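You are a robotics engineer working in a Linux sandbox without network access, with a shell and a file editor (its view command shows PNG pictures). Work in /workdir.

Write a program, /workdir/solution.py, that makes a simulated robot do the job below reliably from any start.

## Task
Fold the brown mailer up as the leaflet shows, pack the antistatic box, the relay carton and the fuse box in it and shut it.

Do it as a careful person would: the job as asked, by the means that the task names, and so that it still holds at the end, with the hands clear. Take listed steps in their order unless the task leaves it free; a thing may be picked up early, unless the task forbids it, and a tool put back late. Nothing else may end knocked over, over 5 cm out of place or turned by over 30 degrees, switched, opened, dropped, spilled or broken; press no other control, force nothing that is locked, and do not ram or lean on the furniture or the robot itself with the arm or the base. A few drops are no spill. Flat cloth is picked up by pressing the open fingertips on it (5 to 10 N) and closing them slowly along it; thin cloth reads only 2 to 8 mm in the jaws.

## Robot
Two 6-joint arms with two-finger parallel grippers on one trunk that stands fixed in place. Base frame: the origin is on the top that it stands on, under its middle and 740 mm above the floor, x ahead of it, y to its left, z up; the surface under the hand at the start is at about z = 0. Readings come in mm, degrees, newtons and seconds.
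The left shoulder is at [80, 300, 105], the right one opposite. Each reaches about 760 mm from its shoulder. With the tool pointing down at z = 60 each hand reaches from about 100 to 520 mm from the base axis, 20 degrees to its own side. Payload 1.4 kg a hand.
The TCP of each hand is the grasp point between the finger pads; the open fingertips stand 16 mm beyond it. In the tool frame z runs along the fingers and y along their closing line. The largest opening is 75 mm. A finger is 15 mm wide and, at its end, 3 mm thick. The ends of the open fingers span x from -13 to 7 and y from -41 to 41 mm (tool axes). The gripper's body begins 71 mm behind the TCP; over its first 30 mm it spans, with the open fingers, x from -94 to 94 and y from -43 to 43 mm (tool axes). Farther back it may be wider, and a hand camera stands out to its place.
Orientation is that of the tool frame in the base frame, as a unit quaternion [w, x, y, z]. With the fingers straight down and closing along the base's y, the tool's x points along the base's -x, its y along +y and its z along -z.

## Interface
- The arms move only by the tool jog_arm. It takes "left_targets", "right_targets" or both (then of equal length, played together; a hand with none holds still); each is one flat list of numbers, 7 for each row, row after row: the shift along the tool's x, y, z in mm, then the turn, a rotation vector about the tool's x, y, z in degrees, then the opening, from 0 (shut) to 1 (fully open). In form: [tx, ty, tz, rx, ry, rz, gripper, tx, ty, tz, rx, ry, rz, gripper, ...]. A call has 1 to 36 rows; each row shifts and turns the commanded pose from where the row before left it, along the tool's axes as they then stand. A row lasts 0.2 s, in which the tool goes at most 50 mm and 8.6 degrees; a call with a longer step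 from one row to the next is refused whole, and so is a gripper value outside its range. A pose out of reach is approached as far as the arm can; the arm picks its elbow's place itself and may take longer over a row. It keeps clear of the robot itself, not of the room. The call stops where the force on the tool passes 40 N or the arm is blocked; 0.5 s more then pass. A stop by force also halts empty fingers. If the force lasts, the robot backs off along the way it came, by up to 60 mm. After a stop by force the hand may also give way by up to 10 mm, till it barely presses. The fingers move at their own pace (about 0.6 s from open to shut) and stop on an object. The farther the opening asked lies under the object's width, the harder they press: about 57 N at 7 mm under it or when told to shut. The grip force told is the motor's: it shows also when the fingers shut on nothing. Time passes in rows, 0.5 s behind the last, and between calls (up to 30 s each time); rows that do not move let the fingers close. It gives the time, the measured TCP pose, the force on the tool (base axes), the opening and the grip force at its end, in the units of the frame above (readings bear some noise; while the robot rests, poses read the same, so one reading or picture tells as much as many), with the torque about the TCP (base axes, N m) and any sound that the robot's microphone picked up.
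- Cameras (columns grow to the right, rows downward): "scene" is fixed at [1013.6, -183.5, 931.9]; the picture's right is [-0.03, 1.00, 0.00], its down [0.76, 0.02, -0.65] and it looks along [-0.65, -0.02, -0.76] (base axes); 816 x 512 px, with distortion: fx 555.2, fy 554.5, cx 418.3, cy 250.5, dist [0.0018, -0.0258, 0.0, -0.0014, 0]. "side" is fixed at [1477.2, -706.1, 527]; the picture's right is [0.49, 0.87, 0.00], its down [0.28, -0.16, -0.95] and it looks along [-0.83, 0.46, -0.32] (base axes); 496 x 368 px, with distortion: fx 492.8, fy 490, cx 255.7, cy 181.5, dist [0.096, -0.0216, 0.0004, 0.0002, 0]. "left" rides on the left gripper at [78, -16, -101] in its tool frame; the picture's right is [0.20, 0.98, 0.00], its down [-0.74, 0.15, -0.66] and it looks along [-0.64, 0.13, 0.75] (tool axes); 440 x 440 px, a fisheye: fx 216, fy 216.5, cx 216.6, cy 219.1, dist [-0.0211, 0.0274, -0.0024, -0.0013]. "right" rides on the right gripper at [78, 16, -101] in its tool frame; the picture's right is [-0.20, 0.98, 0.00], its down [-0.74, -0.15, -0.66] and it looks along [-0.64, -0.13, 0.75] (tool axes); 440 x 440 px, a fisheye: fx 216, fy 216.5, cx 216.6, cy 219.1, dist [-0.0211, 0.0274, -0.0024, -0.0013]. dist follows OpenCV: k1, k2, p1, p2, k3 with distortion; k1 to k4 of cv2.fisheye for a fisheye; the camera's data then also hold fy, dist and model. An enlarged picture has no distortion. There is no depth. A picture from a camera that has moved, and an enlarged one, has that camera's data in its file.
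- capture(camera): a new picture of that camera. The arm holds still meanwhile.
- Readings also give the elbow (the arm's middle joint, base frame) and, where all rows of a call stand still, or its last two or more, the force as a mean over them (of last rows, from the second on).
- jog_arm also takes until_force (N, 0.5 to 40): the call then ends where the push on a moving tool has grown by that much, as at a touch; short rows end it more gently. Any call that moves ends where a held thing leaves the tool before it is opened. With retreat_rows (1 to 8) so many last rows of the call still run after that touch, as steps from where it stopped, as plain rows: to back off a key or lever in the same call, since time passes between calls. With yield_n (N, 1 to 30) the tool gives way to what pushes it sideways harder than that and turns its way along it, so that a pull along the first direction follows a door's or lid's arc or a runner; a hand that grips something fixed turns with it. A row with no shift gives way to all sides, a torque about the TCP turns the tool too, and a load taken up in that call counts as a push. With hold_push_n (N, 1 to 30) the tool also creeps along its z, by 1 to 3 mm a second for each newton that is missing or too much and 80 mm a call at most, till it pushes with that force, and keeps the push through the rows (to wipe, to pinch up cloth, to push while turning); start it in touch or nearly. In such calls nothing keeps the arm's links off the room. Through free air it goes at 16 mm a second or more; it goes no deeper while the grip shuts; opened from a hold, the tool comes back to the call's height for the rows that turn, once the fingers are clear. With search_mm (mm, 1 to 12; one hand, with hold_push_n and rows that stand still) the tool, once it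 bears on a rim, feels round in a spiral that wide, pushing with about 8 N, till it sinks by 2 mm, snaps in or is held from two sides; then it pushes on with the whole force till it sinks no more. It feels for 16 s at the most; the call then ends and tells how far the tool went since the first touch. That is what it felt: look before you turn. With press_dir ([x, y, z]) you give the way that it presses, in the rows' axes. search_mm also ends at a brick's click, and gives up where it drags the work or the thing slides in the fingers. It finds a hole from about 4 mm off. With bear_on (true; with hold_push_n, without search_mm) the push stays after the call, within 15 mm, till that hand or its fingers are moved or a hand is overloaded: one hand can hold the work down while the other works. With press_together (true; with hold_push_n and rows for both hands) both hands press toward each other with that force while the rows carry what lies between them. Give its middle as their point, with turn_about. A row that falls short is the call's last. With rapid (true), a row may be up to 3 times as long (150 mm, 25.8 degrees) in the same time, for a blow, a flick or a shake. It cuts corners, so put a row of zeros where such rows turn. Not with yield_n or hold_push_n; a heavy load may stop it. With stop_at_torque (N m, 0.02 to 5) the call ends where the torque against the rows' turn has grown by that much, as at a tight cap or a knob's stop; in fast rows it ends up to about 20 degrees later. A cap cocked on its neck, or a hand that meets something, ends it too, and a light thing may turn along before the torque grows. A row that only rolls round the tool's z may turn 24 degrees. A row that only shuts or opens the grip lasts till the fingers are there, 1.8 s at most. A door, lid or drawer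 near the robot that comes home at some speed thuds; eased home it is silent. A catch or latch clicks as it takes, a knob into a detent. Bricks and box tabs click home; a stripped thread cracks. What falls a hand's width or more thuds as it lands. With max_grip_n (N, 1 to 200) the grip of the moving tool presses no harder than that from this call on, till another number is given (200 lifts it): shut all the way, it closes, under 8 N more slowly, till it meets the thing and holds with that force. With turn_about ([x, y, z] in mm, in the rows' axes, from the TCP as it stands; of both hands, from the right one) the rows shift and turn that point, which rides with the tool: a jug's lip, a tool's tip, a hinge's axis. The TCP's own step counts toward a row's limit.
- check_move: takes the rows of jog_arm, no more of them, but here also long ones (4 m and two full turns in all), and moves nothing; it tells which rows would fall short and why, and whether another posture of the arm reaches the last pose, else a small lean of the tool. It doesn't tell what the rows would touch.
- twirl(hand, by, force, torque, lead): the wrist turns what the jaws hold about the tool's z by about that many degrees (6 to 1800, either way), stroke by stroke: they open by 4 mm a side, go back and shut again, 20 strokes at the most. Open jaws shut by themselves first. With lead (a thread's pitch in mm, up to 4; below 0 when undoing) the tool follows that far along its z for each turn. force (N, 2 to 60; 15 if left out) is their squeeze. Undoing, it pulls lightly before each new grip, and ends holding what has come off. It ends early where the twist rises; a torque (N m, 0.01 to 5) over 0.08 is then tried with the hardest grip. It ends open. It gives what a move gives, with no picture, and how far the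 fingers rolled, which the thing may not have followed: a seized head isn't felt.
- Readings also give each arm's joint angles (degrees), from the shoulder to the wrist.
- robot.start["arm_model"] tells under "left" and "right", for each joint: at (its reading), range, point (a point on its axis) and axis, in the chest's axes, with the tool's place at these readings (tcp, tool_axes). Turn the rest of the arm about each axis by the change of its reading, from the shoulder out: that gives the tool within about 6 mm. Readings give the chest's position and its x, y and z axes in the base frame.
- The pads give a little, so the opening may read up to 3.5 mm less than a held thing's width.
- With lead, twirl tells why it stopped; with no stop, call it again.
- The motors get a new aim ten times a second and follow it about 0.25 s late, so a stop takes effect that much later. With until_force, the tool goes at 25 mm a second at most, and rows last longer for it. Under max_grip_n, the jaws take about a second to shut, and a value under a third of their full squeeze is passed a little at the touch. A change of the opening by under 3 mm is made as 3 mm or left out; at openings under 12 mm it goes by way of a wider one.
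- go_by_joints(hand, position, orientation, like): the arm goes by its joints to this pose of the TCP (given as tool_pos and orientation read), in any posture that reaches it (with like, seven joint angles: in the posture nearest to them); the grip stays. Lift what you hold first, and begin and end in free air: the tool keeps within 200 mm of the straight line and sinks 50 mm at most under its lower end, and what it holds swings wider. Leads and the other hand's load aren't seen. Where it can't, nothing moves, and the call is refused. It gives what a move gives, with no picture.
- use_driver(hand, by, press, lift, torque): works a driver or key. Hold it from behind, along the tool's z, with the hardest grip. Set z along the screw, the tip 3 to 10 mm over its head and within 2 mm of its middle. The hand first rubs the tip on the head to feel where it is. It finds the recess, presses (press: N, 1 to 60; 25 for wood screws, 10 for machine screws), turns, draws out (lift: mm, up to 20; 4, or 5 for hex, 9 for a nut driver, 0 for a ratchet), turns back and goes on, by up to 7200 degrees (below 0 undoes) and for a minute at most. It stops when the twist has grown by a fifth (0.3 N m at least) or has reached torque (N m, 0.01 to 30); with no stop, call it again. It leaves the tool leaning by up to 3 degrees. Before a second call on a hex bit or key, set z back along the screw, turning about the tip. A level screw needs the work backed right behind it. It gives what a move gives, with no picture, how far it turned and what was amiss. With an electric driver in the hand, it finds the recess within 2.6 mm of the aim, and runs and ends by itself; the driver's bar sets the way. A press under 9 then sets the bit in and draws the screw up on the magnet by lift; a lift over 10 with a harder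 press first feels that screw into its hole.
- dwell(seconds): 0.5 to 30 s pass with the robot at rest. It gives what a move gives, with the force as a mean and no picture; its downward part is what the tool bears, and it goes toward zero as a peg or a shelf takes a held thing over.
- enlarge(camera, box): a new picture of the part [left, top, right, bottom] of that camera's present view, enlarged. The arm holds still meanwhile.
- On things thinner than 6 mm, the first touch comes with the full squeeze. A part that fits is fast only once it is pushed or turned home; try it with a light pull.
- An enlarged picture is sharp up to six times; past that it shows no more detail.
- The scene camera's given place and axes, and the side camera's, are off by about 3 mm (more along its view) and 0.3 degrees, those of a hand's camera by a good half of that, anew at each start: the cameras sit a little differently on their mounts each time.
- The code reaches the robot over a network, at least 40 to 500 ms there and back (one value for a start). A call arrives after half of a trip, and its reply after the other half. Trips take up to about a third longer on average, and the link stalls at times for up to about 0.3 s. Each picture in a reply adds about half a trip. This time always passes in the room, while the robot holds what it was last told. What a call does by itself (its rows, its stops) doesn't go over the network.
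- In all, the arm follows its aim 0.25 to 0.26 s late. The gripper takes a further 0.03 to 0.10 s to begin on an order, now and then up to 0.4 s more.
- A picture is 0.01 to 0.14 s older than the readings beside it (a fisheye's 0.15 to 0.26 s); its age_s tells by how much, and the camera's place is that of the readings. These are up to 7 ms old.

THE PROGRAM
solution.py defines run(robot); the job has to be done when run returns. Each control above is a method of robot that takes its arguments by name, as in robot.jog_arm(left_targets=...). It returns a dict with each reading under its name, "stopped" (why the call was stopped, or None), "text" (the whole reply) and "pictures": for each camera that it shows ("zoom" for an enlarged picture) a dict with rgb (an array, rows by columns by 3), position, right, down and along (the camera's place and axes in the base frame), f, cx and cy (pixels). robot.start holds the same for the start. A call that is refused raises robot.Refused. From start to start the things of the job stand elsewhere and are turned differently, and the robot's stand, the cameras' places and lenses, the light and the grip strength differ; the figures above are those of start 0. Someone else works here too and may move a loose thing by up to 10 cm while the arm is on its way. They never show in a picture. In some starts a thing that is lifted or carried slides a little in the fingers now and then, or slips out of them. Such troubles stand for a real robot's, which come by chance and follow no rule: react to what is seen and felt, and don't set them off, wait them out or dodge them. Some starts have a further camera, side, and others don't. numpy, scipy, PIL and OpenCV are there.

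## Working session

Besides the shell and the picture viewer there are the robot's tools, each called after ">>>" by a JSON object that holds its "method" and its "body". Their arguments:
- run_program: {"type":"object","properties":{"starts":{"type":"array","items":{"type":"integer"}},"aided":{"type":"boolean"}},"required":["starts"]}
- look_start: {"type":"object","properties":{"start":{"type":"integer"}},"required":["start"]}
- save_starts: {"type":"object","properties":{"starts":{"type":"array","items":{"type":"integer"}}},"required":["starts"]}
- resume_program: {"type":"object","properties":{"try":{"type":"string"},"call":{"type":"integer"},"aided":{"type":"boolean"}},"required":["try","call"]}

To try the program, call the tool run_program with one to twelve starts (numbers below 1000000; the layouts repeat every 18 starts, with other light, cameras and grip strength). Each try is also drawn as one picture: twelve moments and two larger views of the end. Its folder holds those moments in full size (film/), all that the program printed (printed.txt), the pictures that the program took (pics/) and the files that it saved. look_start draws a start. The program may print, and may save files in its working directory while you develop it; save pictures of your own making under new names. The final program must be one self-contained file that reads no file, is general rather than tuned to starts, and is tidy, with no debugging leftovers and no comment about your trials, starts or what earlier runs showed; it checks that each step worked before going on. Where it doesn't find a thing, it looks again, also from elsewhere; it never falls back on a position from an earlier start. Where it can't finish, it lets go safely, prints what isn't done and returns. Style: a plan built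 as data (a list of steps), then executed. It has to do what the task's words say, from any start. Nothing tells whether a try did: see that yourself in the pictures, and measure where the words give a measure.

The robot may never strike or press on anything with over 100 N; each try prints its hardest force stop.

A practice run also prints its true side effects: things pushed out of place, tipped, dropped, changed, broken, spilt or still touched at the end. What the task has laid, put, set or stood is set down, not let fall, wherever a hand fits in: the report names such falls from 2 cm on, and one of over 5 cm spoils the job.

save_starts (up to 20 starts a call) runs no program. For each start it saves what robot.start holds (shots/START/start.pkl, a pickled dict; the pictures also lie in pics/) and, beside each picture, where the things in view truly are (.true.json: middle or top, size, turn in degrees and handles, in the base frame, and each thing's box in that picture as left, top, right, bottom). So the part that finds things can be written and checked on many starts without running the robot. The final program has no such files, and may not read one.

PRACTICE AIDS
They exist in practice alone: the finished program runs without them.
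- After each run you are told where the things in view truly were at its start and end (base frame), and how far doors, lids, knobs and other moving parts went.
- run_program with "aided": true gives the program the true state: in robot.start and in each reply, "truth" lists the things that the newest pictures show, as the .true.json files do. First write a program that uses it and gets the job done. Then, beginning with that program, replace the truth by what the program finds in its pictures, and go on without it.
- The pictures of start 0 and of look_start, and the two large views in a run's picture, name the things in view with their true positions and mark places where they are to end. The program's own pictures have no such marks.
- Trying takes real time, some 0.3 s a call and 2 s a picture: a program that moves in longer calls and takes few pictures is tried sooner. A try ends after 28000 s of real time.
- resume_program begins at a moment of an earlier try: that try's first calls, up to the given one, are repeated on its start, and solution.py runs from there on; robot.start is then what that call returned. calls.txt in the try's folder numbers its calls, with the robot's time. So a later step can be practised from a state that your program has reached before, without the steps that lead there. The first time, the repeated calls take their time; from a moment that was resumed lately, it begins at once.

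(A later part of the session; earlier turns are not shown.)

```bash
cd /workdir && cat src/job.py
```

```text
from fold import *


# ---------------------------------------------------------------- the job

STAGES = ((388, 65, 82), (290, 32, 90), (365, 35, 90))      # x, y, yaw of the mailer, worked left of the middle
SLOTS = {"antistatic box": (31, 26), "relay carton": (-48, -30), "fuse box": (42, -32)}     # X toward the packing hand
LANES = ((0, disc(185, 200, 45)), (1, disc(50, -175, 55)), (2, disc(160, 115, 72)), (2, disc(295, 168, 22)),
         (2, disc(258, -12, 28)))            # stage, and where the hands come low in it


def grasp(flip, pitch):
    """The tool's pose in an item's frame: closing across its width, the wrist pitched toward the camera."""
    return at((0, 0, 3.5 + 6 * abs(sin(pitch))), lean(flip, pitch, flip))


class Job:
    def __init__(self, robot):
        self.rig = Rig(robot)
        self.eyes = Eyes(self.rig)
        self.hands = {h: Hand(self, h) for h in HANDS}
        self.items = [Item(name, *spec) for name, spec in ITEMS.items()]
        self.M = self.table = self.packer = self.near = self.far = None
        self.angles, self.locks = dict.fromkeys(PANELS, 0.0), {"+": 0, "-": 0}
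        self.stage, self.measured, self.lanes, self.carried = -1, False, LANES, None

    def note(self, *args):
        pass

    # ---- finding things

    def survey(self):
        """Find blank, table and items, and choose where to work."""
        views = [self.eyes.capture("scene")]
        self.M, share = find_blank(views)
        if share < 0.6:
            self.rig.move(**{h: [Way(at((240, 420 * s, 130), lean(180, 10, 180)), straight=False)] for h, s in zip(HANDS, (1, -1))})
            views += [self.eyes.capture(c) for c in self.eyes.fixed]
            self.M, share = find_blank(views)
            if share < 0.5:
                raise Failed("the flat mailer is nowhere to be seen")
        views = self.calibrate(((300, 150, 140, 0), (380, 160, 120, 50), (270, 190, 170, -45)))
        self.rig.move(still=1, **{h: [Way(at((310, 320 * s, 150), lean(180, 5, 180)), straight=False)] for h, s in zip(HANDS, (1, -1))})
        ends = [self.eyes.capture(c) for c in (*HANDS, "scene")]
        self.table = find_table([v for v in views if v.camera == "scene"] + ends)
        if self.table is None:
            raise Failed("the table is not to be seen")
        self.packer = self.hands["right"]
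        for item in self.items:
            if not self.spot(item, views + ends):
                self.search(item)
        away = -1 if np.mean([item.T[1, 3] for item in self.items]) > self.M[1, 3] else 1
        self.packer = self.hands["right" if away > 0 else "left"]
        support = lambda s: min(depth(self.table, p) for p in apply(self.stages(s)[2], [(100, -20, 0), (-100, -20, 0), (0, -60, 0)]))
        side = away if support(away) > min(5, support(-away)) else -away
        self.places = self.stages(side)
        self.near, self.far = (self.hands[h] for h in HANDS[::side])

    @staticmethod
    def stages(side):
        return [place(x, side * y, 90 + side * (yaw - 90)) for x, y, yaw in STAGES]

    def calibrate(self, stations):
        """Look at the flat blank from several sides, and learn from that where it and the hands truly are."""
        middle, views = apply(self.M, (0, 40, 0)), []
        for x, y, z, roll in stations:
            ways = {}
            for h, s in zip(HANDS, (1, -1)):
                p = np.array([x, s * np.clip(s * middle[1] + y, -50, 400), z])
                tilt = np.degrees(np.arctan2(np.linalg.norm((p - middle)[:2]), z + 60))
                ways[h] = [Way(at(p, lean(bearing(p - middle), min(tilt, 55), 180 + s * roll)), 75, straight=False)]
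            self.rig.move(still=1, **ways)
            views += [self.eyes.capture(c) for c in (*HANDS, "scene")]
        M, share = find_blank(views[-1:])
        if share > 0.6 and np.linalg.norm(apply(M, (0, 40, 0)) - middle) > 35:
            self.M = M
            raise Failed("the mailer has been moved")
        views += [v for v in (self.eyes.enlarge(c, apply(self.M, lifted(1.1 * BLANK))) for c in self.eyes.fixed) if v]
        self.M = self.eyes.calibrate(views, self.M)
        return views

    def measure_flat(self):
        self.calibrate(((330, 150, 120, 0), (400, 170, 110, 55), (300, 230, 90, -50), (260, 140, 160, 60), (400, 260, 100, 10)))
        self.measured = True

    def spot(self, item, views, z=0, near=None):
        """Take the item's pose from the best of those views that agree on it."""
        found = [f for f in (find_item(v, item, front_part(self.table, 150), z, near) for v in views) if f and f[1] < 4.5]
        backers = lambda T: sum(np.linalg.norm(T[:3, 3] - other[:3, 3]) < 25 for other, _ in found)
        if found:
            item.T = min(found, key=lambda f: f[1] - 1.5 * backers(f[0]))[0]
        return bool(found)

    def search(self, item):
        hand = self.packer
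        for x, y, toward, tilt in ((300, 300, 180, 10), (380, 380, 160, 35), (220, 420, 180, 5), (380, 200, 150, 35), (230, 190, 110, 25)):
            s = hand.sign
            hand.go(Way(at((x, s * y, 150), lean(s * toward, tilt, 180)), 75, straight=False), still=1)
            if self.spot(item, [self.eyes.capture(c) for c in (hand.name, *self.eyes.fixed)]):
                return
        raise Failed(f"the {item.name} is nowhere to be seen")

    def look(self, expected=None):
        """Stand both hands off and measure where the mailer lies and how its creases stand."""
        for farther in (0, 50, 0):
            self.rig.move(still=1, **{h: [hand.home(farther)] for h, hand in self.hands.items()})
            for arm in self.rig.arm.values():
                arm.recover()
            upright = self.angles["back"] > 30 or "back" in (expected or {})
            extent = apply(self.M, [(x, y, 0) for x in (-260, 260) for y in (-150, 150)] + [(0, 150, 260 * upright), (0, 330 * (self.angles["back"] < 30), 0)])
            views = [self.eyes.capture(h) for h in HANDS] + [self.eyes.enlarge(c, extent) for c in self.eyes.fixed]
            if self.measure([view for view in views if view], expected or {}):
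                return
        raise Failed("the mailer can't be made out")

    def measure(self, views, expected):
        fit = track(self.eyes, views, self.M, self.angles, expected)
        self.note(f"share {fit.share:.2f}")
        if fit.share < 0.5:
            return False
        for item in filter(self.is_in_box, self.items):
            item.T = fit.M @ inv(self.M) @ item.T
        self.M = fit.M
        self.angles.update(fit.angles)
        for h, hand in self.hands.items():
            hand.arm.correct(self.eyes.errors[h][6:] + fit.errors[h])
            self.locks[hand.side] *= is_rolled(self.angles, hand.side)
        return True

    # ---- moving things about

    def room(self, item):
        """For each cell of the table, how far it is from where this item would be in the way."""
        taken = [other.outline() for other in self.items if other is not item]
        stops = [self.M] + self.places[self.stage + 1:]
        for i, (A, B) in enumerate(zip(stops, stops[1:] + stops[-1:])):
            outline = BLANK if self.stage + i < 0 else np.minimum(BLANK, (250, 90))
            taken += [apply(blend(A, B, s), lifted(outline)) for s in np.linspace(0, 1, 12)]
        taken += [apply(self.places[stage], lifted(lane * (s, 1))) for stage, lane in self.lanes if stage >= self.stage for s in (1, -1)]
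        taken += [disc(0, 0, 60), disc(60, 300, 70), disc(60, -300, 70)]
        taken += [np.array([(25, y), (95, y), (95, 2 * y), (25, 2 * y)]) for y in (200, -200)]
        free = cv2.dilate(cover([self.table]), np.ones((7, 7))) & (1 - cover(taken))
        return cv2.distanceTransform(free, cv2.DIST_L2, 5) * CELL

    @staticmethod
    def margin(item, room, x, y, yaw):
        """The least room round the item and the fingers beside it, if it lay at (x, y, yaw)."""
        length, width = item.size[:2] / 2
        points = [(a * length, b * width) for a in (-1, -0.5, 0, 0.5, 1) for b in (-1, 0, 1)] + [(0, width + 10), (0, -width - 10)]
        cells = (np.stack([x, y], -1)[..., None, :] + apply(place(0, 0, yaw), lifted(points))[:, :2] - CORNER) / CELL
        cells = np.clip(np.round(cells).astype(int), 0, np.array(room.shape) - 1)
        return room[cells[..., 0], cells[..., 1]].min(-1)

    def grasps(self, T, pitches):
        """The grasps by which the packing hand can take up an item that lies at T."""
        for pitch in pitches:
            for flip in (0, 180):
                if self.can_reach(T @ grasp(flip, pitch)):
                    yield grasp(flip, pitch)

    def can_reach(self, T):
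        return all(self.packer.arm.solve(pose(z * UP) @ T) is not None for z in (0, 45))

    def is_ready(self, item):
        """Out of the mailer's way, and lying so that it can be packed."""
        return self.margin(item, self.room(item), *item.T[:2, 3], heading(item.T)) > 5 and any(True for _ in self.grasps(item.T, [20]))

    def parking(self, item, held):
        """A free place where an item that is held by grasp `held` can be set down and taken up again."""
        room, shoulder = self.room(item), self.packer.arm.points[0, :2]
        x, y = CELLS[::2, ::2, 0].ravel(), CELLS[::2, ::2, 1].ravel()
        radius = np.hypot(x - shoulder[0], y - shoulder[1])
        within = (radius > 175) & (radius < 470) & (x > 130) & (cover([front_part(self.table, 190)])[::2, ::2].ravel() > 0)
        x, y, radius = x[within], y[within], radius[within]
        ample, options = np.clip(room[::2, ::2].ravel()[within].max() / 5, 12, 25), []
        aside = 0.05 * (np.abs(y) - 0.6 * x) - 0.1 * np.maximum(radius - 340, 0)
        for yaw in range(0, 360, 15):
            camera = wrap(yaw + heading(held) - np.degrees(np.arctan2(y - shoulder[1], x - shoulder[0])) - 180)
            margin = self.margin(item, room, x, y, yaw)
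            score = np.minimum(margin, ample) + aside - 0.02 * np.maximum(np.abs(camera) - 55, 0)
            options += [(score[i], x[i], y[i], yaw) for i in np.flatnonzero((margin > 9) & (np.abs(camera) < 95))]
        tried = []
        for _, *spot in sorted(options, reverse=True):
            if all(np.abs(np.subtract(spot, old)).max() > 20 for old in tried):
                tried.append(spot)
                if self.can_reach(place(*spot) @ held) and any(True for _ in self.grasps(place(*spot), [20])):
                    return place(*spot)
                if len(tried) > 25:
                    break
        return None

    def approach(self, item, choose):
        """Hover over the item as `choose` says, and look again until it lies where it was thought to."""
        hand = self.packer
        for _ in range(4):
            held = choose()
            if held is None:
                return None
            before = item.T
            hand.reach(Way(pose(55 * UP) @ before @ held, 75, straight=False), within=2.5)
            if not self.spot(item, [self.eyes.capture(hand.name)], near=before[:3, 3]):
                hand.lift(150)
                self.search(item)
            turn = wrap(heading(item.T) - heading(before))
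            item.T = item.T @ place(0, 0, 180 * (abs(turn) > 90))
            if np.linalg.norm(item.T[:3, 3] - before[:3, 3]) < 15 and abs(wrap(heading(item.T) - heading(before))) < 12:
                return held
        raise Failed(f"the {item.name} doesn't keep its place")

    def pick(self, item, held, height):
        hand, T = self.packer, item.T @ held
        width = item.size[1] / held[1, 1] ** 2           # more than the item's own where it is taken askew
        hand.reach(Way(pose(24 * UP) @ T, min(75, width + 22)))
        hand.reach(Way(T), speed=80)
        if hand.grip(0, 25, 6) > width + 4:
            raise Failed(f"the {item.name} lies crooked in the fingers")
        self.check_held(item)
        self.carried = item, T
        hand.go(Way(pose(25 * UP) @ T), Way(pose(height * UP) @ T), speed=120)
        self.check_held(item)

    def holds(self, item):
        return self.packer.arm.opening > item.size[1] - 6 and self.packer.arm.squeeze > 3

    def check_held(self, item):
        if not self.holds(item):
            raise Failed(f"the {item.name} is not in the fingers")

    def put(self, item, T, opening, height):
        """Lower the tool to pose T, let the item go and rise."""
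        hand = self.packer
        hand.reach(Way(pose(12 * UP) @ T), speed=100)
        self.check_held(item)
        hand.go(Way(T, force=-1.0 * UP), speed=40, still=2)
        self.carried = None
        hand.grip(min(75, max(item.size[1], hand.arm.opening) + opening), 200)
        hand.go(Way(T), Way(T @ pose((0, 0, -height))), speed=100)

    def set_aside(self, item):
        """Carry the item to a free place, taking it askew if it can't be reached otherwise; False if there is no way yet."""
        def choose():
            for skew in (place(0, 0, angle) for angle in (0, 13, -13, 26, -26)):
                for held in self.grasps(item.T @ skew, (20, 0, 35, -15, 43)):
                    goal[:] = [self.parking(item, skew @ held)]
                    if goal[0] is not None:
                        return skew @ held

        goal = []
        held = self.approach(item, choose)
        if held is None:
            return False
        self.pick(item, held, 55)
        item.T = goal[0]
        self.packer.go(Way(pose(55 * UP) @ item.T @ held, straight=False))
        self.put(item, item.T @ held, 16, 60)
        return True

    def clear_one(self, items):
        """Set aside one of the items that isn't ready."""
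        if any(self.set_aside(item) for item in items if not self.is_ready(item)):
            return
        if not self.lanes:
            raise Failed("a thing can't be taken up, or there is no free place for it")
        self.lanes = ()

    def press_points(self, goal, daring):
        """Two points of the mailer, and tool axes, by which the hands can slide it to `goal`; `daring` (mm) narrows the margins."""
        path = [blend(self.M, goal, s) for s in (0, 0.25, 0.5, 0.75, 1)]
        flat = self.angles["back"] < 30
        points = [(x, y, 3) for x in range(-210, 211, 30) for y in range(-105, 300, 30) if depth(BLANK, (x, y)) > 27] if flat else \
                 [(hand.sign * x, y, z) for hand in self.hands.values() for x, y, z in
                  ([(105, y, 71) for y in (-45, -25, daring - 25)] if self.angles["outer" + hand.side] > 60 else
                   [(85, 0, 3), (125, 0, 3), (140, 0, 3), (85, -25, 3), (140, -35, 3)])]
        points = np.reshape([p for p in points if all(depth(self.table, q) > 12 - daring / 4 and np.linalg.norm(q) > 170 - daring
                                                      for q in (apply(M, p) for M in path))], (-1, 3))
        tracks, usable = np.array([apply(M, points) for M in path]), {}
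        for h in HANDS:
            radius = np.linalg.norm((tracks - self.rig.arm[h].points[0])[..., :2], axis=-1)
            usable[h] = np.flatnonzero((radius.min(0) > 235 - 1.5 * daring) & (radius.max(0) < 500 + daring))
        score = lambda i, j: min((tracks[:, i, 1] - tracks[:, j, 1]).min(), 290) - 0.3 * np.linalg.norm((points[i] + points[j]) / 2 - (0, 20, 3))
        for pair in sorted(((i, j) for i in usable["left"] for j in usable["right"]), key=lambda pair: -score(*pair))[:15]:
            if (tracks[:, pair[0], 1] - tracks[:, pair[1], 1]).min() < 165 - daring / 2:
                continue
            choice = {}
            for h, i, s in zip(HANDS, pair, (1, -1)):
                arm = self.rig.arm[h]
                out = (tracks[:, i] - arm.points[0])[:, :2]
                tilt = np.interp(np.linalg.norm(out, axis=1).max(), (300, 500), (8, 25))
                R = lean(bearing(-out[2]), tilt, bearing(-out[2])) if flat else lean(90 * s, 20, 90 * s + 8 * s)
                if all(arm.solve(at(p, R), 50 - daring / 2) is not None for p in tracks[::2, i]):
                    choice[h] = (points[i], R)
            if len(choice) == 2:
                return choice
        return None

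    def slide(self, stage):
        """Press on the mailer with both hands and slide it to the place of this stage, or as far as they can."""
        for daring, share in product((0, 40), (1, 0.7, 0.45, 0.25)):
            goal = blend(self.M, self.places[stage], 1.1 * share)
            choice = self.press_points(goal, daring)
            if choice:
                break
        else:
            raise Failed("the hands can't slide the mailer from where it lies")
        start, move, force = self.M, self.rig.move, 9
        on = lambda h, M, shift=0: at(apply(M, choice[h][0]) + shift, choice[h][1])
        move(still=1, **{h: [Way(on(h, start, 110 * UP), 0, straight=False), Way(on(h, start, 14 * UP))] for h in HANDS})
        move(speed=50, still=1, **{h: [Way(on(h, start)), Way(on(h, start), force=-force * UP)] for h in HANDS})
        lag = lambda h, M: (apply(M, choice[h][0]) - self.rig.arm[h].tip()) * (1, 1, 0)
        off = {h: -lag(h, start) for h in HANDS}
        push = {h: 0.35 * force * unit(lag(h, goal) + off[h] + 1e-6) - force * UP for h in HANDS}
        move(speed=70, still=1, **{h: [Way(on(h, blend(start, goal, s), off[h]), force=push[h]) for s in (0.02, 0.25, 0.5, 0.75, 1)] for h in HANDS})
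        extra = dict.fromkeys(HANDS, 0)
        for _ in range(3):
            left = {h: lag(h, goal) + off[h] for h in HANDS}
            self.note(f"slide {choice['left'][0]} {choice['right'][0]} {left['left']} {left['right']} z {[self.rig.arm[h].tip()[2].round() for h in HANDS]}")
            if max(np.linalg.norm(v) for v in left.values()) < 3:
                break
            extra = {h: extra[h] + left[h] for h in HANDS}
            move(speed=40, still=1, **{h: [Way(on(h, goal, off[h] + extra[h]), force=push[h])] for h in HANDS})
        now = {h: self.rig.arm[h].true() for h in HANDS}
        move(speed=100, **{h: [Way(now[h], force=-force * UP), Way(now[h]), Way(pose(105 * UP) @ now[h])] for h in HANDS})
        self.M, self.stage = blend(start, goal, 0.88), max(self.stage, stage - (share < 1))

    def is_at(self, stage, within=14):
        return np.linalg.norm(apply(inv(self.M) @ self.places[stage], [(-150, 0, 0), (150, 0, 0)]) - [(-150, 0, 0), (150, 0, 0)], axis=1).max() < within

    def has_strayed(self):
        """Whether the mailer ought to be slid back to its place, and can be."""
        closed = all(map(self.is_locked, self.hands.values()))
        return not self.is_at(self.stage, 50 if closed else 35) and not any(map(self.is_half_up, self.hands.values()))

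    def pack(self, item):
        """Take the item up and lay it in its place in the box, the wrist leaning away from the nearest wall."""
        hand, (x, y) = self.packer, SLOTS[item.name]
        beside = Way(at((270, 290 * hand.sign, 115), lean(180, 8, 180)), straight=False)
        hand.go(beside)
        held = self.approach(item, lambda: next(self.grasps(item.T, [20]), None))
        if held is None:
            return self.clear_one([item])
        self.pick(item, held, 110)
        roll = 15 * np.sign(y)
        T = pose((x, y, 3 + item.size[1] / 2 * sin(15)), rot([roll, 0, 0])) @ grasp(0, 20)
        over = lambda p, opening=None: hand.to(p, T[:3, :3], opening)
        hand.go(beside, hand.to((205, -25, 125), lean(0, 25, 0), straight=False))
        self.check_held(item)
        hand.reach(over((x + 8, 0.3 * y, 105)))
        self.check_held(item)
        hand.go(hand.way(T @ pose((0, 0, -30))), speed=80)
        self.put(item, hand.way(T).T, 9, 55)
        item.T = self.M @ pose((hand.sign * x, y, 3))
        hand.go(over((x - 5, 0, 110), 75), still=2)
        seen = self.spot(item, [self.eyes.capture(hand.name)], 3, item.T[:3, 3])
        hand.go(over((x + 35, 0, 120)), hand.to((205, -25, 140), lean(0, 35, 20)))
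        if not seen:
            self.search(item)

    def is_in_box(self, item):
        return self.stage == 2 and (np.abs(apply(inv(self.M), item.T[:3, 3])[:2]) < (100, 65)).all()

    def is_packed(self, item):
        corners = apply(inv(self.M), lifted(item.outline()))
        return np.abs(corners[:, 0]).max() < 99 and corners[:, 1].min() > -64 and corners[:, 1].max() < 70

    # ---- the steps that fold

    def hold_floor(self, hand, y=-12):
        hand.hold((38, y, 3), lean(0, 32, 0), 18, 36)

    def hold_rim(self, hand, y=-38, opening=36):
        for x in (95, 87):
            hand.hold((x, y, 68), lean(0, 62, 0), 18, opening, EDGE)
            self.note("rim", hand)
            if hand.lag()[2] > -12:
                return
            hand.lift()
        raise Failed("the hand slips off the side wall")

    def other(self, hand):
        return self.near if hand is self.far else self.far

    def ear(self, hand, wall):
        loose = not is_rolled(self.angles, self.other(hand).side)
        self.hold_floor(self.other(hand), 24 if loose and wall == "back" else -12)      # there a finger keeps the wall from tipping in
        fold_ear(hand, wall, self.angles[wall], self.angles[wall + " ear" + hand.side], 170 if loose else 163)
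        self.other(hand).lift()

    def overhangs(self, hand):
        """Whether the end of the side panel lies beyond the table's edge."""
        return depth(self.table, apply(hand.world(), (238, -6, 0))) < -4

    def is_loose(self, hand):
        """Whether fingers can get under the end of the side panel."""
        ends = [apply(frame("inner" + hand.side, self.angles), (248 * hand.sign, 0, 0))[2], self.angles["outer" + hand.side] - 15]
        return self.overhangs(hand) or max(ends) > 10

    def stand(self, hand):
        self.hold_floor(self.other(hand))
        raise_side(hand, self.overhangs(hand))
        self.other(hand).lift()

    def side(self, hand):
        holder, rolled = self.other(hand), is_rolled(self.angles, hand.side)
        if rolled or is_rolled(self.angles, holder.side):
            self.hold_floor(holder)
        else:
            hold_front(holder, self.angles["front"])
        self.rig.heard = ""
        if rolled:
            hand.reach(at_side(hand, 85, 110, 0, 36, straight=False), at_side(hand, 85, 26, 0, 36))
        else:
            roll_side(hand)
        lock_side(hand)
        holder.lift(opening=36)
        self.locks[hand.side] += max(self.rig.heard.count("click"), 0.7)

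    def is_half_up(self, hand):
        return self.angles["outer" + hand.side] > 10 and not self.is_locked(hand)

    def is_locked(self, hand):
        """Both tabs have clicked, or the wall has been pressed home three times."""
        return self.locks[hand.side] >= 2

    def on_lid(self, hand, action):
        self.hold_rim(self.other(hand))
        action(hand, self.angles["lid"] + self.angles["back"] - 89)
        self.other(hand).lift()

    def shut(self):
        self.hold_rim(self.near, -46, 18)
        shut_lid(self.far, self.near, self.angles["lid"] + self.angles["back"] - 89, self.angles["tuck"])

    def let_go(self):
        """After a mishap: put back what is carried, open the fingers and draw the hands away, the one that presses last."""
        for hand in sorted(self.hands.values(), key=lambda hand: np.abs(hand.arm.bend).max()):
            arm = hand.arm
            for escape in (-30 * arm.true()[:3, 2], 20 * UP + 30 * unit((arm.tip() - arm.points[0]) * (1, 1, 0))):
                try:
                    hand.ease()
                    if hand is self.packer and self.carried and self.holds(self.carried[0]):
                        item, T = self.carried
                        hand.lift()
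                        hand.go(Way(pose(100 * UP) @ T, straight=False))
                        self.put(item, T, 16, 30)
                    hand.grip(min(75, arm.opening + 25), 200, 3)
                    hand.go(Way(pose(escape) @ arm.true()), speed=80)
                    hand.lift()
                    break
                except Failed:
                    continue
```

```bash
cd /workdir && cat src/plan.py src/head.txt src/shape.py dev/build.py dev/tap.py
```

```text
from job import *


# ---------------------------------------------------------------- the plan

class Step:
    """`act` is repeated until `done`. `creases` gives (least, usual, most) degrees for the creases that it works on,
    and `needs` the earlier steps that must still hold."""

    def __init__(self, name, act, *args, creases=None, done=None, unless=None, needs=(), tries=3, look=True):
        self.name, self.act, self.args, self.creases = name, act, args, creases or {}
        self.check, self.unless, self.needs, self.tries, self.look = done, unless, needs, tries, look

    def done(self, job):
        if self.unless and self.unless():
            return True
        return all(low <= job.angles[c] <= high for c, (low, _, high) in self.creases.items()) and (not self.check or self.check())


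def make_plan(job):
    near, far = job.near, job.far
    plan = [
        Step("set the things aside", job.clear_one, job.items, done=lambda: all(map(job.is_ready, job.items)), tries=10, look=False),
        Step("slide the blank in front of the robot", job.slide, 0, done=lambda: job.is_at(0), tries=5),
        Step("measure it there", job.measure_flat, done=lambda: job.measured, look=False),
        Step("pry up a lid wing", pry, near, (-155.4, 207), (-1, 0), 58.4, (0, 1), 60, creases={"wing" + far.side: (17, 27, 60)}),
        Step("raise the back wall", raise_back, far, near, job.angles,
             creases={"back": (70, 83, 100), "lid": (-40, -14, 15), "back ear+": (-180, -38, 180), "back ear-": (-180, -38, 180),
                      "wing" + far.side: (-180, 6, 180)}),
        Step("draw the mailer near", job.slide, 1, done=lambda: job.is_at(1)),
        Step("pry up the front wall", pry, near, (60, -134), (0, -1), 67.4, (1, 0), 35, creases={"front": (7, 10, 120)}, tries=5),
        Step("raise the front wall", raise_front, near, far,
             creases={"front": (77, 88, 110), "front ear+": (-180, -41, 180), "front ear-": (-180, -41, 180)}),
        Step("push the mailer out", job.slide, 2, done=lambda: job.is_at(2)),
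    ]
    walls = []
    for hand in (far, near):
        k = hand.side
        before = [
            Step("fold a back ear in", job.ear, hand, "back", creases={"back ear" + k: (72, 84, 120)}),
            Step("fold a front ear in", job.ear, hand, "front", creases={"front ear" + k: (72, 84, 120)}),
            Step("pry up a side panel", pry, hand, (250, -35), (1, 0), 67, (0, 1), 40, creases={"inner" + k: (7, 13, 120)},
                 unless=partial(job.is_loose, hand)),
        ]
        stand = Step("stand a side panel up", job.stand, hand, needs=before,
                     creases={"outer" + k: (30, 50, 120), "inner" + k: (-180, 14, 180)})
        walls.append(Step("roll a side wall over and lock it", job.side, hand, done=partial(job.is_locked, hand), needs=[stand], tries=4,
                          creases={"outer" + k: (72, 90, 120), "inner" + k: (-180, 95, 180), "front": (-180, 89, 180), "back": (-180, 88, 180)}))
        plan += before + [stand, walls[-1]]
    plan += [Step("pack the " + item.name, job.pack, item, done=partial(job.is_packed, item), needs=walls, tries=5) for item in job.items]
    flap = lambda least: Step("crease the tuck flap", job.on_lid, far, crease_tuck, creases={"tuck": (least, 65, 100), "lid": (-60, -12, 22)})
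    wings = [Step("crease a lid wing", job.on_lid, hand, crease_wing, creases={"wing" + hand.side: (84, 92, 115)}) for hand in (near, far)]
    tuck = Step("tuck the lid in", job.shut, creases={"lid": (72, 91, 100), "tuck": (-180, 89, 180)}, needs=[*walls, flap(45), *wings], tries=4)
    return plan + [flap(58), *wings, tuck, Step("press the lid home", press_lid, far, creases={"lid": (83, 91, 100)}, needs=[tuck])]


def carry_out(job, step):
    for _ in range(step.tries):
        if step.done(job):
            return
        for earlier in step.needs:
            carry_out(job, earlier)
        if step.creases and job.has_strayed():
            attempt(job, step, job.slide, job.stage)
            inspect(job, step, {})
        attempt(job, step, step.act, *step.args)
        if step.look:
            inspect(job, step, {crease: usual for crease, (_, usual, _) in step.creases.items()})
    if not step.done(job):
        raise Failed(step.name)


def attempt(job, step, action, *args):
    """Whether the action goes through; if it doesn't, the hands let go."""
    try:
        action(*args)
        return True
    except Failed as trouble:
        print(f"{step.name}: {trouble}")
        job.let_go()
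        return False


def inspect(job, step, expected):
    if not any(attempt(job, step, job.look, expected) for _ in range(3)):
        raise Failed(step.name)


def run(robot):
    job = Job(robot)
    plan = [Step("find the mailer and the things", job.survey, done=lambda: job.near is not None, look=False)]
    try:
        carry_out(job, plan[0])
        plan = make_plan(job)
        while plan:
            carry_out(job, plan[0])
            del plan[0]
    except Failed:
        job.let_go()
        print("Not done: " + "; ".join(step.name for step in plan))
"""Fold the flat mailer into a box, pack three things in it and shut it.

The cameras and the arms' true joint angles are calibrated on the flat blank. A plan of steps is then carried out;
after each step the mailer's pose and creases are measured again, and a step that hasn't worked is repeated.
Lengths are in mm, angles in degrees, forces in newtons.
"""
from core import *


# ---------------------------------------------------------------- the mailer
# Its frame: X along the base, +Y toward the lid. A panel is (parent, point on its hinge, way out, outline).

def arc(x, y, radius, first, last, count):
    return [(x + radius * cos(a), y + radius * sin(a)) for a in np.linspace(first, last, count)]


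def disc(x, y, radius):
    return np.array(arc(x, y, radius, 0, 330, 12))


def mirrored(points, flip):
    points = np.array(points, float)
    return np.vstack([points, points[::-1] * flip])


PANELS = {
    "base": (None, None, None, mirrored([(108.3, -66.6), (108.3, 66.6)], (-1, 1))),
    "front": ("base", (0, -66.6), (0, -1), mirrored([*arc(0, -134, 11, 60, 0, 2), (105, -134), (105, -66.6)], (-1, 1))),
    "back": ("base", (0, 66.6), (0, 1), mirrored([(105, 66.6), (105, 134.6)], (-1, 1))),
    "lid": ("back", (0, 134.6), (0, 1), mirrored([(97, 134.6), (97, 263.5)], (-1, 1))),
    "tuck": ("lid", (0, 263.5), (0, 1), mirrored([(92.8, 263.5), *arc(70.8, 303.5, 22, 0, 90, 4)], (-1, 1))),
}
for s, k in ((1, "+"), (-1, "-")):
    for name, parent, hinge, outline in (
            ("outer", "base", 108.3, mirrored([(108.3, 68), (176.3, 68)], (1, -1))),
            ("top", "outer" + k, 176.3, mirrored([(176.3, 63.6), (183, 63.6)], (1, -1))),
            ("inner", "top" + k, 183, mirrored([(183, 63.6), (248, 60)], (1, -1))),
            ("front ear", "front", 105, [(105, -69.5), (105, -132.5), (142, -130), (166, -117), (166, -70)]),
            ("back ear", "back", 105, [(105, 69.5), (105, 132.5), (142, 130), (166, 117), (166, 70)]),
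            ("wing", "lid", 97, [(97, 135), (112, 140), (124, 148), (140, 165), (155.4, 190), (155.4, 236), (97, 257)])):
        PANELS[name + k] = (parent, (s * hinge, 0), (s, 0), np.array(outline, float) * (s, 1))

BLANK = mirrored([*arc(0, -134, 11, 90, 0, 4), (105, -134), (105, -132.5), (142, -130), (166, -117), (166, -73),
                  (163, -69.5), (176.3, -68), (176.3, -63.6), (248, -60), (248, -46.5), (250, -45), (250, -25),
                  (248, -23), (248, 23), (250, 25), (250, 45), (248, 46.5), (248, 60), (176.3, 63.6), (176.3, 68),
                  (163, 69.5), (166, 73), (166, 117), (142, 130), (105, 132.5), (105, 134.6), (100, 136), (112, 140),
                  (124, 148), (140, 165), (155.4, 190), (155.4, 236), (97, 257), (97, 263.3), (92.8, 263.3),
                  *arc(70.8, 303.5, 22, 0, 90, 5)], (-1, 1))


def frame(panel, angles):
    """Takes a panel's points on the flat blank to where they are with the creases at `angles`."""
    parent, hinge, out, _ = PANELS[panel]
    if parent is None:
        return np.eye(4)
    p, R = np.array([*hinge, 1.5]), rot(np.array([out[1], -out[0], 0]) * angles.get(panel, 0))
    return frame(parent, angles) @ pose(p - R @ p, R)


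def lifted(points, z=0.0):
    return np.c_[points, np.zeros(len(points)) + z]


def depth(outline, point):
    """How far (mm) a point lies inside an outline; below 0 outside."""
    return cv2.pointPolygonTest(np.asarray(outline, np.float32)[:, :2].copy(), (float(point[0]), float(point[1])), True)


def along(outline, step):
    """Points along an anticlockwise outline, with their outward normals."""
    points, normals = [], []
    for a, b in zip(outline, np.roll(outline, -1, 0)):
        length = np.linalg.norm(b - a)
        if length >= 8:
            t, count = (b - a) / length, max(1, int((length - 3) / step))
            points += [a + (1.5 + (i + 0.5) / count * (length - 3)) * t for i in range(count)]
            normals += [(t[1], -t[0])] * count
    return np.array(points), np.array(normals)


class Item:
    def __init__(self, name, size, tint):
        self.name, self.size, self.tint = name, np.array(size, float), np.array(tint)
        self.corners = np.array([(x, y, z) for z in (0, 1) for x, y in ((.5, .5), (-.5, .5), (-.5, -.5), (.5, -.5))]) * size
        self.T = None

    def outline(self, T=None):
        return apply(self.T if T is None else T, self.corners[:4])[:, :2]


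CARD_TINT = np.array([0.092, -0.073])        # tints are (log red/green, log blue/green), less the table's
ITEMS = {"antistatic box": ((105, 54, 18), (0.30, 0.26)),
         "relay carton": ((70, 45, 18), (-0.50, 0.65)),
         "fuse box": ((56, 36, 17), (0.07, -0.72))}
"""concatenate src into one file, without the dev notes"""
import re,sys,ast
out=[]
for m in 'core shape sight track hand fold job plan'.split():
    s=open(f'/workdir/src/{m}.py').read()
    s=re.sub(r'^from (core|shape|sight|track|hand|fold|job) import \*\n+','',s,flags=re.M)
    s=re.sub(r'^ *(hand\.job|self)\.note\(.*\n','',s,flags=re.M)
    s=s.replace('    def note(self, *args):\n        pass\n\n','')
    s=re.sub(r'^ *self\.misfit = .*\n','',s,flags=re.M)
    out.append(s.strip('\n'))
s=open('/workdir/src/head.txt').read()+'\n\n\n'.join(out)+'\n'
ast.parse(s); assert 'note' not in s
open(sys.argv[1] if len(sys.argv)>1 else '/workdir/out/built.py','w').write(s); print(len(s.split('\n')),'lines')
"""harness: logs, truth comparison, dataset, resume"""
import sys,pickle,glob,os,traceback,time; sys.path[:0]=['/workdir/src']
from plan import *
np.set_printoptions(suppress=True,precision=1,linewidth=200)
NAMES={'back wall':'back','front wall':'front','lid':'lid','tuck flap':'tuck'}
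for w,k in(('right','+'),('left','-')):
    for a,b in(('back ear','back ear'),('front ear','front ear'),('inner wall','inner'),('outer wall','outer'),('wall top','top'),('lid wing','wing')): NAMES[f'{w} {a}']=b+k
short=lambda n:''.join(w[0] for w in n.rstrip('+-').split()).upper().replace('T','T' if n=='tuck' else 't')+(n[-1] if n[-1] in'+-' else '')
f0=lambda v:','.join(f'{x:.0f}' for x in v)
class Tap:
    def __init__(s,robot): s.robot,s.start,s.Refused,s.calls,s.A,s.P,s.t,s.fresh=robot,robot.start,robot.Refused,0,{},{},0,set(); s.see(robot.start)
    def __getstate__(s): return {k:v for k,v in s.__dict__.items() if k not in('robot','Refused')}
    def __setstate__(s,d): s.__dict__.update(d)
    def see(s,r):
        t=r.get('truth') or []; s.t=r.get('t',s.t)
        for x in t['things'] if isinstance(t,dict) else t:
            n=NAMES.get(x['name'][13:])
            if n and 'now' in x: s.A[n]=x['now']; s.fresh.add(n)
            elif 'centre' in x and 'yaw' in x: s.P[x['name']]=(*x['centre'],x['yaw'],x.get('tilt',0)); s.fresh.add(x['name'])
    def __getattr__(s,name):
        if name.startswith('_') or name=='robot': raise AttributeError(name)
        def call(**kw):
            s.calls+=1
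            try: r=getattr(s.robot,name)(**kw)
            except s.Refused as e: print('  REFUSED',name,str(e)[:150]); raise
            s.see(r); s.W={h:r.get(h+'_wrist_force',s.__dict__.get('W',{}).get(h)) for h in HANDS}
            if name=='jog_arm':
                extra=[l for l in r['text'].split('\n') if not l.startswith(('t:','left_','right_','chest','truth','stops so far','hardest press')) and 'joints allow' not in l]
                if extra: print(f'  NOTE c{s.calls}',' / '.join(extra)[:170])
            return r
        return call
def _slim(v):
    d={k:x for k,x in v.__dict__.items() if k not in('log','tint','maps')}; d['lens']={k:x for k,x in v.lens.items() if k!='rgb'}; return d
View.__getstate__=_slim
def pack_view(v):
    L=dict(v.lens); L['rgb']=cv2.imencode('.png',L['rgb'])[1]; return dict(camera=v.camera,lens=L,T=v.T,table=v.table,posture=getattr(v,'posture',None))
class Lab(Job):
    aid=True; D=np.eye(4); step=''; n=0; detail=''; probe=False; share=''
    def truth(s):
        b=s.rig.robot.P.get('brown mailer'); return None if b is None else s.D@place(b[0],b[1],b[3])
    def off(s,T,U): D=inv(T)@U; return f'({D[0,3]:.1f},{D[1,3]:.1f},{heading(D):.1f})'
    def save(s,kind,views,**kw):
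        tap=s.rig.robot; s.n+=1
        pickle.dump(dict(kind=kind,step=s.step,views=[pack_view(v) for v in views],M=s.M,angles=dict(s.angles),true=s.truth(),A=dict(tap.A),P=dict(tap.P),fresh=set(tap.fresh),D=s.D,table=s.table,
            q={h:(a.q,a.offset,a.opening) for h,a in s.rig.arm.items()},model=tap.start['arm_model'],**kw),open(f'{"probe" if kind=="probe" else "look"}{s.n:02d}.pkl','wb'))
    def calibrate(s,stations):
        V=Job.calibrate(s,stations); E=s.eyes; s.D=np.eye(4); T=s.truth()
        print(' calib',len(E.sightings),'sightings',''.join(v.camera[:2]+' ' for v,*_ in E.sightings),'rms',np.sqrt((E.misfit**2).mean()).round(2),'L',E.errors['left'][6:],'R',E.errors['right'][6:],'M-true',T is not None and s.off(T,s.M))
        s.save('calib',V)
        if T is not None: s.D=s.M@inv(T)
        return V
    def spot(s,item,views,z=0,near=None):
        r=Job.spot(s,item,views,z,near); b=s.rig.robot.P.get(item.name)
        if near is not None: s.save('spot',views,item=item.name,T=item.T,found=r)
        if r and b: U=s.D@place(b[0],b[1],b[3]); U=U@place(0,0,180*(abs(heading(inv(U)@item.T))>90)); print('  spot',item.name[:5],views[0].camera,len(views),f0(b),s.off(U,item.T))
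        else: print('  spot',item.name[:5],r,item.T is not None and f0([*item.T[:2,3],heading(item.T)]))
        return r
    def measure(s,views,expected):
        tap=s.rig.robot; s.save('look',views,expected=expected); T=s.truth(); was=s.M
        ok=True
        if s.aid: s.M=T; s.angles.update(tap.A)
        else: ok=Job.measure(s,views,expected)
        show=[c for c in PANELS if c in expected or (c in tap.fresh and abs(tap.A.get(c,0)-s.angles[c])>6 and not(c[-1] in'+-' and is_rolled(s.angles,c[-1]) and 'wing' not in c))]
        print(f' look{s.n} {s.share} t={tap.t:.0f} M=({f0([*s.M[:2,3],heading(s.M)])}) moved{s.off(was,s.M)}',*([] if s.aid or T is None else ['err'+s.off(T,s.M)]),*[f'{short(c)}={s.angles[c]:.0f}'+(f'[{tap.A[c]:.0f}]' if c in tap.A and not s.aid else '') for c in show],
              *([f'tilt {tap.P["brown mailer"][4]}'] if T is not None and tap.P['brown mailer'][4] else []))
        tap.fresh.clear(); return ok
    def note(s,tag,*hands):
        tap=s.rig.robot
        if tag.startswith('share'): s.share=tag[6:]; return
        if s.probe and hands and not tag.startswith(('press','top','shut','pry')): h=hands[0]; tap.fresh.clear(); s.save('probe',[s.eyes.capture(h.name)],tag=tag,bend=h.arm.bend,goal=h.arm.goal,command=h.arm.command)
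        o=f'   . {tag} c{tap.calls}'
        for h in hands:
            a=h.arm; p=h.tip(); o+=f' {h.name[0]}({f0(p)}) e({f0(p-apply(h.local(a.fk(a.goal)),TIP))}) o{a.opening:.1f} g{a.squeeze:.0f}'
            if a.opening>20: o+=' F'+'/'.join(','.join(f'{x:.1f}' for x in h.tip(finger(k,a.opening-3))) for k in(1,-1))
        if s.detail and tag.startswith(s.detail): tap.enlarge(camera=h.name,box=[140,160,300,260])
        o+=' N'+'/'.join(f'{np.linalg.norm(tap.W[h]):.0f}' for h in HANDS)
        T=s.truth(); o+=' '+' '.join(f'{short(c)}={v:.0f}' for c,v in tap.A.items() if abs(v-s.angles[c])>3)
        print(o,s.off(s.M,T) if T is not None else '')
def find_state(pattern,t):
    """the saved state, among runs matching the pattern, whose last call ended at time t"""
    for d in sorted(glob.glob(f'/workdir/runs/{pattern}_start*'),reverse=True):
        if not os.path.exists(d+'/calls.txt') or not os.path.exists(d+'/out.txt'): continue
        T={l.split()[0]:l.split()[1] for l in open(d+'/calls.txt') if len(l.split())>2}
        for l in open(d+'/out.txt'):
            if l.startswith(('#','END')):
                c=l.split()[-2][1:]
                if c in T and abs(float(T[c])-t)<0.06:
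                    f=f"{d}/step{int(l.split()[0][1:]):02d}.pkl" if l[0]=='#' else sorted(glob.glob(d+'/step*.pkl'))[-1]
                    print('resumed',f[14:]); return pickle.load(open(f,'rb'))
def go(robot,aid=True,last=99,resume=None,first=0,after=None,probe=False):
    sys.stdout=open('out.txt','w',buffering=1)
    try:
        if resume:
            j=find_state(resume,robot.start['t']); tap=j.rig.robot; tap.robot,tap.Refused=robot,robot.Refused; first=j.next
            for it in j.items: it.__class__=Item
        else:
            j=Lab(Tap(robot)); tap=j.rig.robot; j.step='survey'; j.aid=aid
            carry_out(j,Step('survey',j.survey,done=lambda:j.near is not None,look=False))
        j.aid=aid; j.probe=probe
        for i,st in list(enumerate(make_plan(j)))[first:last+1]:
            j.next=i; j.step=st.name; pickle.dump(j,open(f'step{i:02d}.pkl','wb')); print(f'#{i} {st.name} c{tap.calls} t={tap.t:.0f}')
            carry_out(j,st)
        j.next=last+1; pickle.dump(j,open(f'step{last+1:02d}.pkl','wb')); print(f'END c{tap.calls} t={tap.t:.0f}')
        if after: after(j)
    except Failed as e: print('FAILED',e)
    except Exception: print(traceback.format_exc()[-900:])
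```

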